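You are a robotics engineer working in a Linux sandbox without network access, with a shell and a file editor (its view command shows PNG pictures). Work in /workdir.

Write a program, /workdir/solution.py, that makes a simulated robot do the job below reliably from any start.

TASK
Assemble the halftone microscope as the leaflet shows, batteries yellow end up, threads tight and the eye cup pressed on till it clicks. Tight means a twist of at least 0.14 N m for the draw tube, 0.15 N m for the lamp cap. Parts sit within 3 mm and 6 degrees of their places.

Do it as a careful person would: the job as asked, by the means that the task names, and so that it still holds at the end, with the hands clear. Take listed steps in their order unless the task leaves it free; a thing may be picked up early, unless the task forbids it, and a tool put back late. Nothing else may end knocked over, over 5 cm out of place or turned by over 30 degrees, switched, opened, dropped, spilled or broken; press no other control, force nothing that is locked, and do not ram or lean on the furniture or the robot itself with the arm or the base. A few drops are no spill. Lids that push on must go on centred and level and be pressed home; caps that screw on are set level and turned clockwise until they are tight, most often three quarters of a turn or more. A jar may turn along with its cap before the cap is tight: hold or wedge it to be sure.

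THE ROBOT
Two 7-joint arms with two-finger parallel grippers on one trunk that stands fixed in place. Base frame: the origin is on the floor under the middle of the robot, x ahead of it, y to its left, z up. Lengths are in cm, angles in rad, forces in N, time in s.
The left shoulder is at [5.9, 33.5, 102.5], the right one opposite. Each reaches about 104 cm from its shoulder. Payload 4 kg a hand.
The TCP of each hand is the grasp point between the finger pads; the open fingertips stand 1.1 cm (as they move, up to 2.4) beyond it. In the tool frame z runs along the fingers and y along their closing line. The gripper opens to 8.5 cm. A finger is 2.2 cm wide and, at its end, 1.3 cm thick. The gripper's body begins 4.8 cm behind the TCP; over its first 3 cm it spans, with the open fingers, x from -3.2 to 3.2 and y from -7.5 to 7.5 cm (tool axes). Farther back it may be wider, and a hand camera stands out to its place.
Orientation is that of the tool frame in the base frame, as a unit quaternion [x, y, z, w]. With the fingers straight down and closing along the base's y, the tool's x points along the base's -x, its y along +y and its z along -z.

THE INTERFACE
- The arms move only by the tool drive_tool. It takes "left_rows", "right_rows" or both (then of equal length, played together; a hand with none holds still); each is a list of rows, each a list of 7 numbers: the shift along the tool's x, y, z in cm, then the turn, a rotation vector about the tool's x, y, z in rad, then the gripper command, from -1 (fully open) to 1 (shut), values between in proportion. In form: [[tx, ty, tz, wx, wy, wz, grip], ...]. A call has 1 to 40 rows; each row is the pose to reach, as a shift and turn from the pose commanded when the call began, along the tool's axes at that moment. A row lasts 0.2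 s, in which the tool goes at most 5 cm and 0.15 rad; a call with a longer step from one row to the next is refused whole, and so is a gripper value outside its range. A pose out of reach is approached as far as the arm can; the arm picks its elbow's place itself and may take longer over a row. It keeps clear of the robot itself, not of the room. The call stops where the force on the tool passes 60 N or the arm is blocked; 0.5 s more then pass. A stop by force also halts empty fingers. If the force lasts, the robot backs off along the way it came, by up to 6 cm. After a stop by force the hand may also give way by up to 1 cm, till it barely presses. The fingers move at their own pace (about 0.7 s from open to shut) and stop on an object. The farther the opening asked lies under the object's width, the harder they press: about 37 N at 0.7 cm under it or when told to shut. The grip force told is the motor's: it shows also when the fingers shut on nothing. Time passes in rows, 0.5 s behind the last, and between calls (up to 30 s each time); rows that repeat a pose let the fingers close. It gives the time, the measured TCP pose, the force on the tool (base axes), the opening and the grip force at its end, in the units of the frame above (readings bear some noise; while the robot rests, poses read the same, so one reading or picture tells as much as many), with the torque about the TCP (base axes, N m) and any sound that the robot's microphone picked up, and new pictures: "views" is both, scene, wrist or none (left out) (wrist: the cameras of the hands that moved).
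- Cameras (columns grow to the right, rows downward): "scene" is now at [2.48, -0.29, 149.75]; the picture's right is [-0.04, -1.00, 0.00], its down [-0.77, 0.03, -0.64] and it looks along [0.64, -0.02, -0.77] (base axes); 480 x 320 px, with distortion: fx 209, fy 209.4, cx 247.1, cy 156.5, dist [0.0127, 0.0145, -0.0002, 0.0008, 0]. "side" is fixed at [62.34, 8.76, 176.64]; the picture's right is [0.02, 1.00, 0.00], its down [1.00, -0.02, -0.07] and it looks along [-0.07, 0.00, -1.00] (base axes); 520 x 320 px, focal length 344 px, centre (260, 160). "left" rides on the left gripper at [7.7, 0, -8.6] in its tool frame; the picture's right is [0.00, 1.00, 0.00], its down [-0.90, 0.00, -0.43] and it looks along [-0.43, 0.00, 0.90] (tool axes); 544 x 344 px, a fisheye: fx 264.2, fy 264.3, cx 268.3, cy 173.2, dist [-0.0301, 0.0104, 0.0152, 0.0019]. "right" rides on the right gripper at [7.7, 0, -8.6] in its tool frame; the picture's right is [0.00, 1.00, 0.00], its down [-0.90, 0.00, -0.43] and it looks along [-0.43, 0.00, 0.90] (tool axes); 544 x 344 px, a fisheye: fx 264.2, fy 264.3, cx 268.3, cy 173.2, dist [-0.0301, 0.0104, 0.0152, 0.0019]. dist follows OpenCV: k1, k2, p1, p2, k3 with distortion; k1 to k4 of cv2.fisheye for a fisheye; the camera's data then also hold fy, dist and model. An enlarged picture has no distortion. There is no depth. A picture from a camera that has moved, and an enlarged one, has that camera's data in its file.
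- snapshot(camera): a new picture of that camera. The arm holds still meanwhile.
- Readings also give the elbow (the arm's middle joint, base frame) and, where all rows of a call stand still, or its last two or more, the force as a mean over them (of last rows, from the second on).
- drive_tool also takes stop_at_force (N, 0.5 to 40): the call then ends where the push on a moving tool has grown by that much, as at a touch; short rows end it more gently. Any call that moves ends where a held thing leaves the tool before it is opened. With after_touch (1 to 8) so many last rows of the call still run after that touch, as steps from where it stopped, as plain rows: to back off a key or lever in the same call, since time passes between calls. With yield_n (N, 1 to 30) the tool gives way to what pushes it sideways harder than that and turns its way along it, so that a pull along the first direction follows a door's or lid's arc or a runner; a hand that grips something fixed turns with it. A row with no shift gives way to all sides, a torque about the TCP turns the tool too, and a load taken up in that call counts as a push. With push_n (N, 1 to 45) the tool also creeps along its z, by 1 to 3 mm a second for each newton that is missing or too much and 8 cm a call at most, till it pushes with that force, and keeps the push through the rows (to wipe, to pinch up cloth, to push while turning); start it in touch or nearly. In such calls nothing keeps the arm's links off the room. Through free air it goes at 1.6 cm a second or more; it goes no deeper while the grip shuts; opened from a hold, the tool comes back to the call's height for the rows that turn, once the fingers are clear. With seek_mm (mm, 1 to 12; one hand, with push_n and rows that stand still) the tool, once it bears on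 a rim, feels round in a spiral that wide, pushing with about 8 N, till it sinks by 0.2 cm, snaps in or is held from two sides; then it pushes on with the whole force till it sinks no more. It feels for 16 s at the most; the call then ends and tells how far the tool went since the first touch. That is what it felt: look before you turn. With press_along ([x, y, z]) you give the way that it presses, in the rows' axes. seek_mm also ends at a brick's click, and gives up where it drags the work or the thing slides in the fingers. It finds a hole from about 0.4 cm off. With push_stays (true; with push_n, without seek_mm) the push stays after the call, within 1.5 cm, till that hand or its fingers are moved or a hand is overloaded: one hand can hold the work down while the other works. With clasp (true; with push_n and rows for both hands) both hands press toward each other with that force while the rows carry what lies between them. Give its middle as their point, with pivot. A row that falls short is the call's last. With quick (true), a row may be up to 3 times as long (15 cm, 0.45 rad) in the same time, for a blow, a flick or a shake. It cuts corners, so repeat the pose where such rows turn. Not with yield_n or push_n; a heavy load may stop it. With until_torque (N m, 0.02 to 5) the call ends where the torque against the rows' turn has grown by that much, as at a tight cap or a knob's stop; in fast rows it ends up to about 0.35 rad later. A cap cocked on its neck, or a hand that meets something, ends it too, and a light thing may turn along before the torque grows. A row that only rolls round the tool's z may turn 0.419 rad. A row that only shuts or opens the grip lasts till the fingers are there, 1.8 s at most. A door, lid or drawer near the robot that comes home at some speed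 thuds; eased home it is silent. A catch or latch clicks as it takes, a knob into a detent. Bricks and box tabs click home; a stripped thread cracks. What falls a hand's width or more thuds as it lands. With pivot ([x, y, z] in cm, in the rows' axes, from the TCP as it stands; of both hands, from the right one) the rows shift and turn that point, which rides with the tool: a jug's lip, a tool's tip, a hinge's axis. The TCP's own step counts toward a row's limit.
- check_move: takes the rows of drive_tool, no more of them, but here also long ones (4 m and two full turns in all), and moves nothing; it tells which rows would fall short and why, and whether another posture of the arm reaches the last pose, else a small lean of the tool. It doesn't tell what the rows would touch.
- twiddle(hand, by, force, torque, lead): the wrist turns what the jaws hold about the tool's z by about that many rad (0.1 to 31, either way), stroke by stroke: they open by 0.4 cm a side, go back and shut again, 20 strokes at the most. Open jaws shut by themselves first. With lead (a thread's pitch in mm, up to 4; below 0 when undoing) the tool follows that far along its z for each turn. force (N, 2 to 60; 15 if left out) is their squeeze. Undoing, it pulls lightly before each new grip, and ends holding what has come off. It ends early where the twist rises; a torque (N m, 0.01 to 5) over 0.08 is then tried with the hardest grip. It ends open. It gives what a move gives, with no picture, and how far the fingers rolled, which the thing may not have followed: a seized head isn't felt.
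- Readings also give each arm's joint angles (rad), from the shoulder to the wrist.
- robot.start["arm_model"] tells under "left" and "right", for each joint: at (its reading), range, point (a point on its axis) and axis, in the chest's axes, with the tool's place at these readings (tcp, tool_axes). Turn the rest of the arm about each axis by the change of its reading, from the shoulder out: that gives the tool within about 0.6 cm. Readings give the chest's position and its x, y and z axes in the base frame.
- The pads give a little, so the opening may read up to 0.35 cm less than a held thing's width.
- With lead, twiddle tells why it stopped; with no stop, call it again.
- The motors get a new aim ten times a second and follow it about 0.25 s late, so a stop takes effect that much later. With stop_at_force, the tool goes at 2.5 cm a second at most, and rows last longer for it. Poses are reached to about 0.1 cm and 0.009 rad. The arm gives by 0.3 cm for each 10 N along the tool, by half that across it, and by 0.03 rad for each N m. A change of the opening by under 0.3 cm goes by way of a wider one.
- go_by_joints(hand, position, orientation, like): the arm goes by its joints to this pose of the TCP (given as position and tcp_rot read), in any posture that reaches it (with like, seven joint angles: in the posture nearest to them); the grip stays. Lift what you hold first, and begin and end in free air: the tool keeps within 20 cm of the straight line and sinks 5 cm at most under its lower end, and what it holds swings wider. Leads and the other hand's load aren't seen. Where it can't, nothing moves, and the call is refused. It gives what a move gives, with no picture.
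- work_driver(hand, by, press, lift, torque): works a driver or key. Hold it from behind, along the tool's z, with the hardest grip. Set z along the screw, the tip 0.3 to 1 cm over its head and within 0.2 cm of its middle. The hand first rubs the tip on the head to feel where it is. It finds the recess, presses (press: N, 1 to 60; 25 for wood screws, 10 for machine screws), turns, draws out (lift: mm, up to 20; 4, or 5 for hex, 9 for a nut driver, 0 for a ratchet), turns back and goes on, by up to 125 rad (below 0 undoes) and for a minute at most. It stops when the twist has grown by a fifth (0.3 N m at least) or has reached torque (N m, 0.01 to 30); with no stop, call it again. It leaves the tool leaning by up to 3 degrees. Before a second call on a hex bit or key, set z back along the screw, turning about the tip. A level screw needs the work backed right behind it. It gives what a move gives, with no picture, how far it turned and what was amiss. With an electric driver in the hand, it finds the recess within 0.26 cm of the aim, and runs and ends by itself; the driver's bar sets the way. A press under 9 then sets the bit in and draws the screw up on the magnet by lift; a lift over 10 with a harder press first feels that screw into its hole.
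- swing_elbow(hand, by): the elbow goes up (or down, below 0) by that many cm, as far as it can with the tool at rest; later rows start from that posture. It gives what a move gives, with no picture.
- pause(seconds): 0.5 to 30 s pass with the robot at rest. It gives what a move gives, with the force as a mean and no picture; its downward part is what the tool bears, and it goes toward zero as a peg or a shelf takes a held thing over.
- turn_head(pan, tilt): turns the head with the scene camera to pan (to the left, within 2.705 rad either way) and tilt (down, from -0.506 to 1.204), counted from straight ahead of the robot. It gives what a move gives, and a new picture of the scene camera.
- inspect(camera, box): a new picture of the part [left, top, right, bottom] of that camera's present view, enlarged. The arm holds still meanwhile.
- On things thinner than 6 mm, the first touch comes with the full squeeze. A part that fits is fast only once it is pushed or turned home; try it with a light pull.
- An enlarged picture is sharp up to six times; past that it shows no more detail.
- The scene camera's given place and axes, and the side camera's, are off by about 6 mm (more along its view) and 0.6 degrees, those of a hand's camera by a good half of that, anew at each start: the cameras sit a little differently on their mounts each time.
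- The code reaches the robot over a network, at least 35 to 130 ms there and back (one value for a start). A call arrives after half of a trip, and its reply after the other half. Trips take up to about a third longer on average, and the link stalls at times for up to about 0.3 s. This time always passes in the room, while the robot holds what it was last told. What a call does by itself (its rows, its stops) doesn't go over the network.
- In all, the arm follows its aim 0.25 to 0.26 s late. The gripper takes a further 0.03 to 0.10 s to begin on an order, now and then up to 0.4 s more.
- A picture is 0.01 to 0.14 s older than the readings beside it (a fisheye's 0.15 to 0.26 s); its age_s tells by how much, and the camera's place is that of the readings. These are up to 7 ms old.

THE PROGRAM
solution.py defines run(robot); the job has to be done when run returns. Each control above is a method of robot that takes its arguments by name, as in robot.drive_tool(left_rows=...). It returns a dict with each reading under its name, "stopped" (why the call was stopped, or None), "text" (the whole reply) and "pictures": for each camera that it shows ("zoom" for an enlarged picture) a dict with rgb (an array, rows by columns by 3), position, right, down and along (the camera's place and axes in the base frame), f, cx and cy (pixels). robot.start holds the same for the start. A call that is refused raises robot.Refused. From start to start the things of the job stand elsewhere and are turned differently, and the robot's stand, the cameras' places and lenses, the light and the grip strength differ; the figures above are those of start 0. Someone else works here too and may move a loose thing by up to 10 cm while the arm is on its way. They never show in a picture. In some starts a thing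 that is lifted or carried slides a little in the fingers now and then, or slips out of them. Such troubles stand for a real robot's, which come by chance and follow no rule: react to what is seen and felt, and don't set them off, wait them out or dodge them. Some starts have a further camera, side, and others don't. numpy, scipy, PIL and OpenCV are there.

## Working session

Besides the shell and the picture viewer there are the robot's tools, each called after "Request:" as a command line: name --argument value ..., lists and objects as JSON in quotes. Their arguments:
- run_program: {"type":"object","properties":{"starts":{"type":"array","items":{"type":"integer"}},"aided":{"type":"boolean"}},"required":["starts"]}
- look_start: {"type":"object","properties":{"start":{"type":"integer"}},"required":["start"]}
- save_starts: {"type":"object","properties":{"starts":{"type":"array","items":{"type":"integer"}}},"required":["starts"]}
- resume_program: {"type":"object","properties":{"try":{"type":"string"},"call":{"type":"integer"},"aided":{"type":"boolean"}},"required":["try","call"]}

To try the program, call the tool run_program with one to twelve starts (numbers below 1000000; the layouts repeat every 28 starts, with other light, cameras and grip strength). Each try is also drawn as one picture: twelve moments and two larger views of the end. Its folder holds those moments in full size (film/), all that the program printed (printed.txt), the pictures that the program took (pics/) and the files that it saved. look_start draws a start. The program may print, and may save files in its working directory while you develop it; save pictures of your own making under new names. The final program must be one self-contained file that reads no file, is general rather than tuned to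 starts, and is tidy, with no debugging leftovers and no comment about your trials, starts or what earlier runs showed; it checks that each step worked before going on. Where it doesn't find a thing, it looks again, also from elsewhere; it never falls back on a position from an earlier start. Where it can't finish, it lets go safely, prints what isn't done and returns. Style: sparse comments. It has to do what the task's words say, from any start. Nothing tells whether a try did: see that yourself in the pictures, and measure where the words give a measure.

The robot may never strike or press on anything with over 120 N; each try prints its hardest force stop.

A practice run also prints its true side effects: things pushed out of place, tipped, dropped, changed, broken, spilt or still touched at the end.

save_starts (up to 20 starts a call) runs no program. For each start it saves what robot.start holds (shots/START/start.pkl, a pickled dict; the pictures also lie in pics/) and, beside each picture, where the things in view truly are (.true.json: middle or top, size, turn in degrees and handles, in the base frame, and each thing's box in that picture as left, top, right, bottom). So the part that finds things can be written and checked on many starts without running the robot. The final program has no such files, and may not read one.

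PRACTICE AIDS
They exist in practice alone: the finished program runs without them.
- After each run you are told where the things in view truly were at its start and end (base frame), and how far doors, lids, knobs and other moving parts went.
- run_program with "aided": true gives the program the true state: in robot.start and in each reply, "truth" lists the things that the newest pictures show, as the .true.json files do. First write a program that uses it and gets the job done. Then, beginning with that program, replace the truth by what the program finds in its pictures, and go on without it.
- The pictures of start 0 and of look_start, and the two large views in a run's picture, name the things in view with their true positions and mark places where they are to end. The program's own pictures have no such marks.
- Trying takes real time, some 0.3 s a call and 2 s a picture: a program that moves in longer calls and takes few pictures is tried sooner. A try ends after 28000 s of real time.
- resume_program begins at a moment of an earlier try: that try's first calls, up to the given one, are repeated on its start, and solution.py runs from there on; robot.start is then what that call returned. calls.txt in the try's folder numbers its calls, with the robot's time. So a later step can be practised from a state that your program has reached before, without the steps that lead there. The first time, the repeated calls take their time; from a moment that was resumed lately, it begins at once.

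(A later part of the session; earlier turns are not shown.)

View /workdir/v/i4.png

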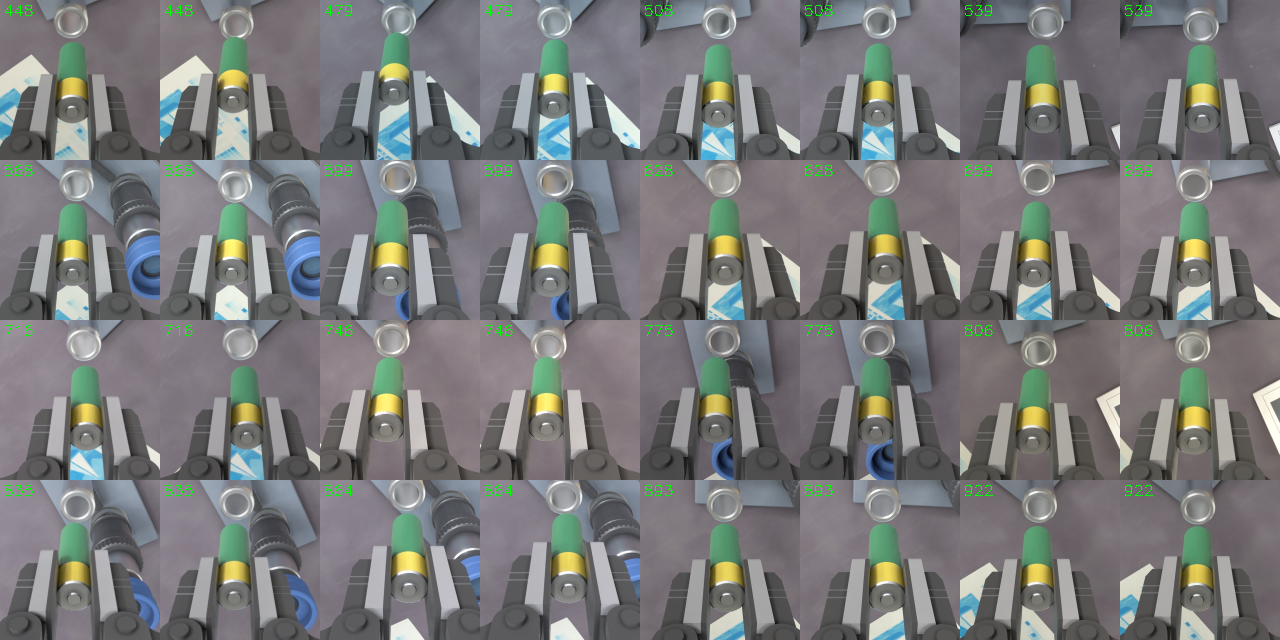

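View /workdir/runs/033_start746/film.png

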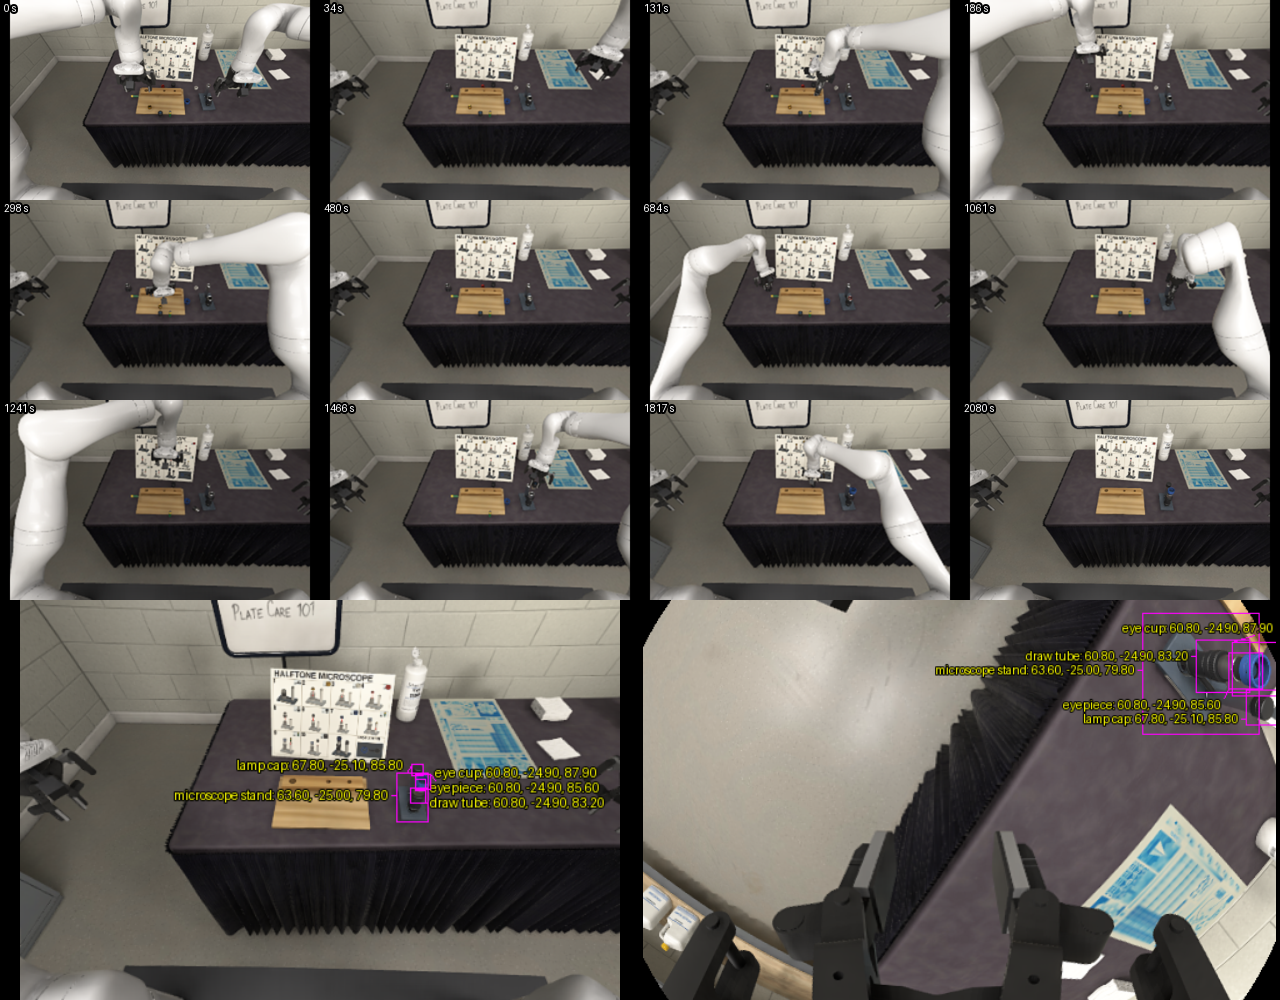

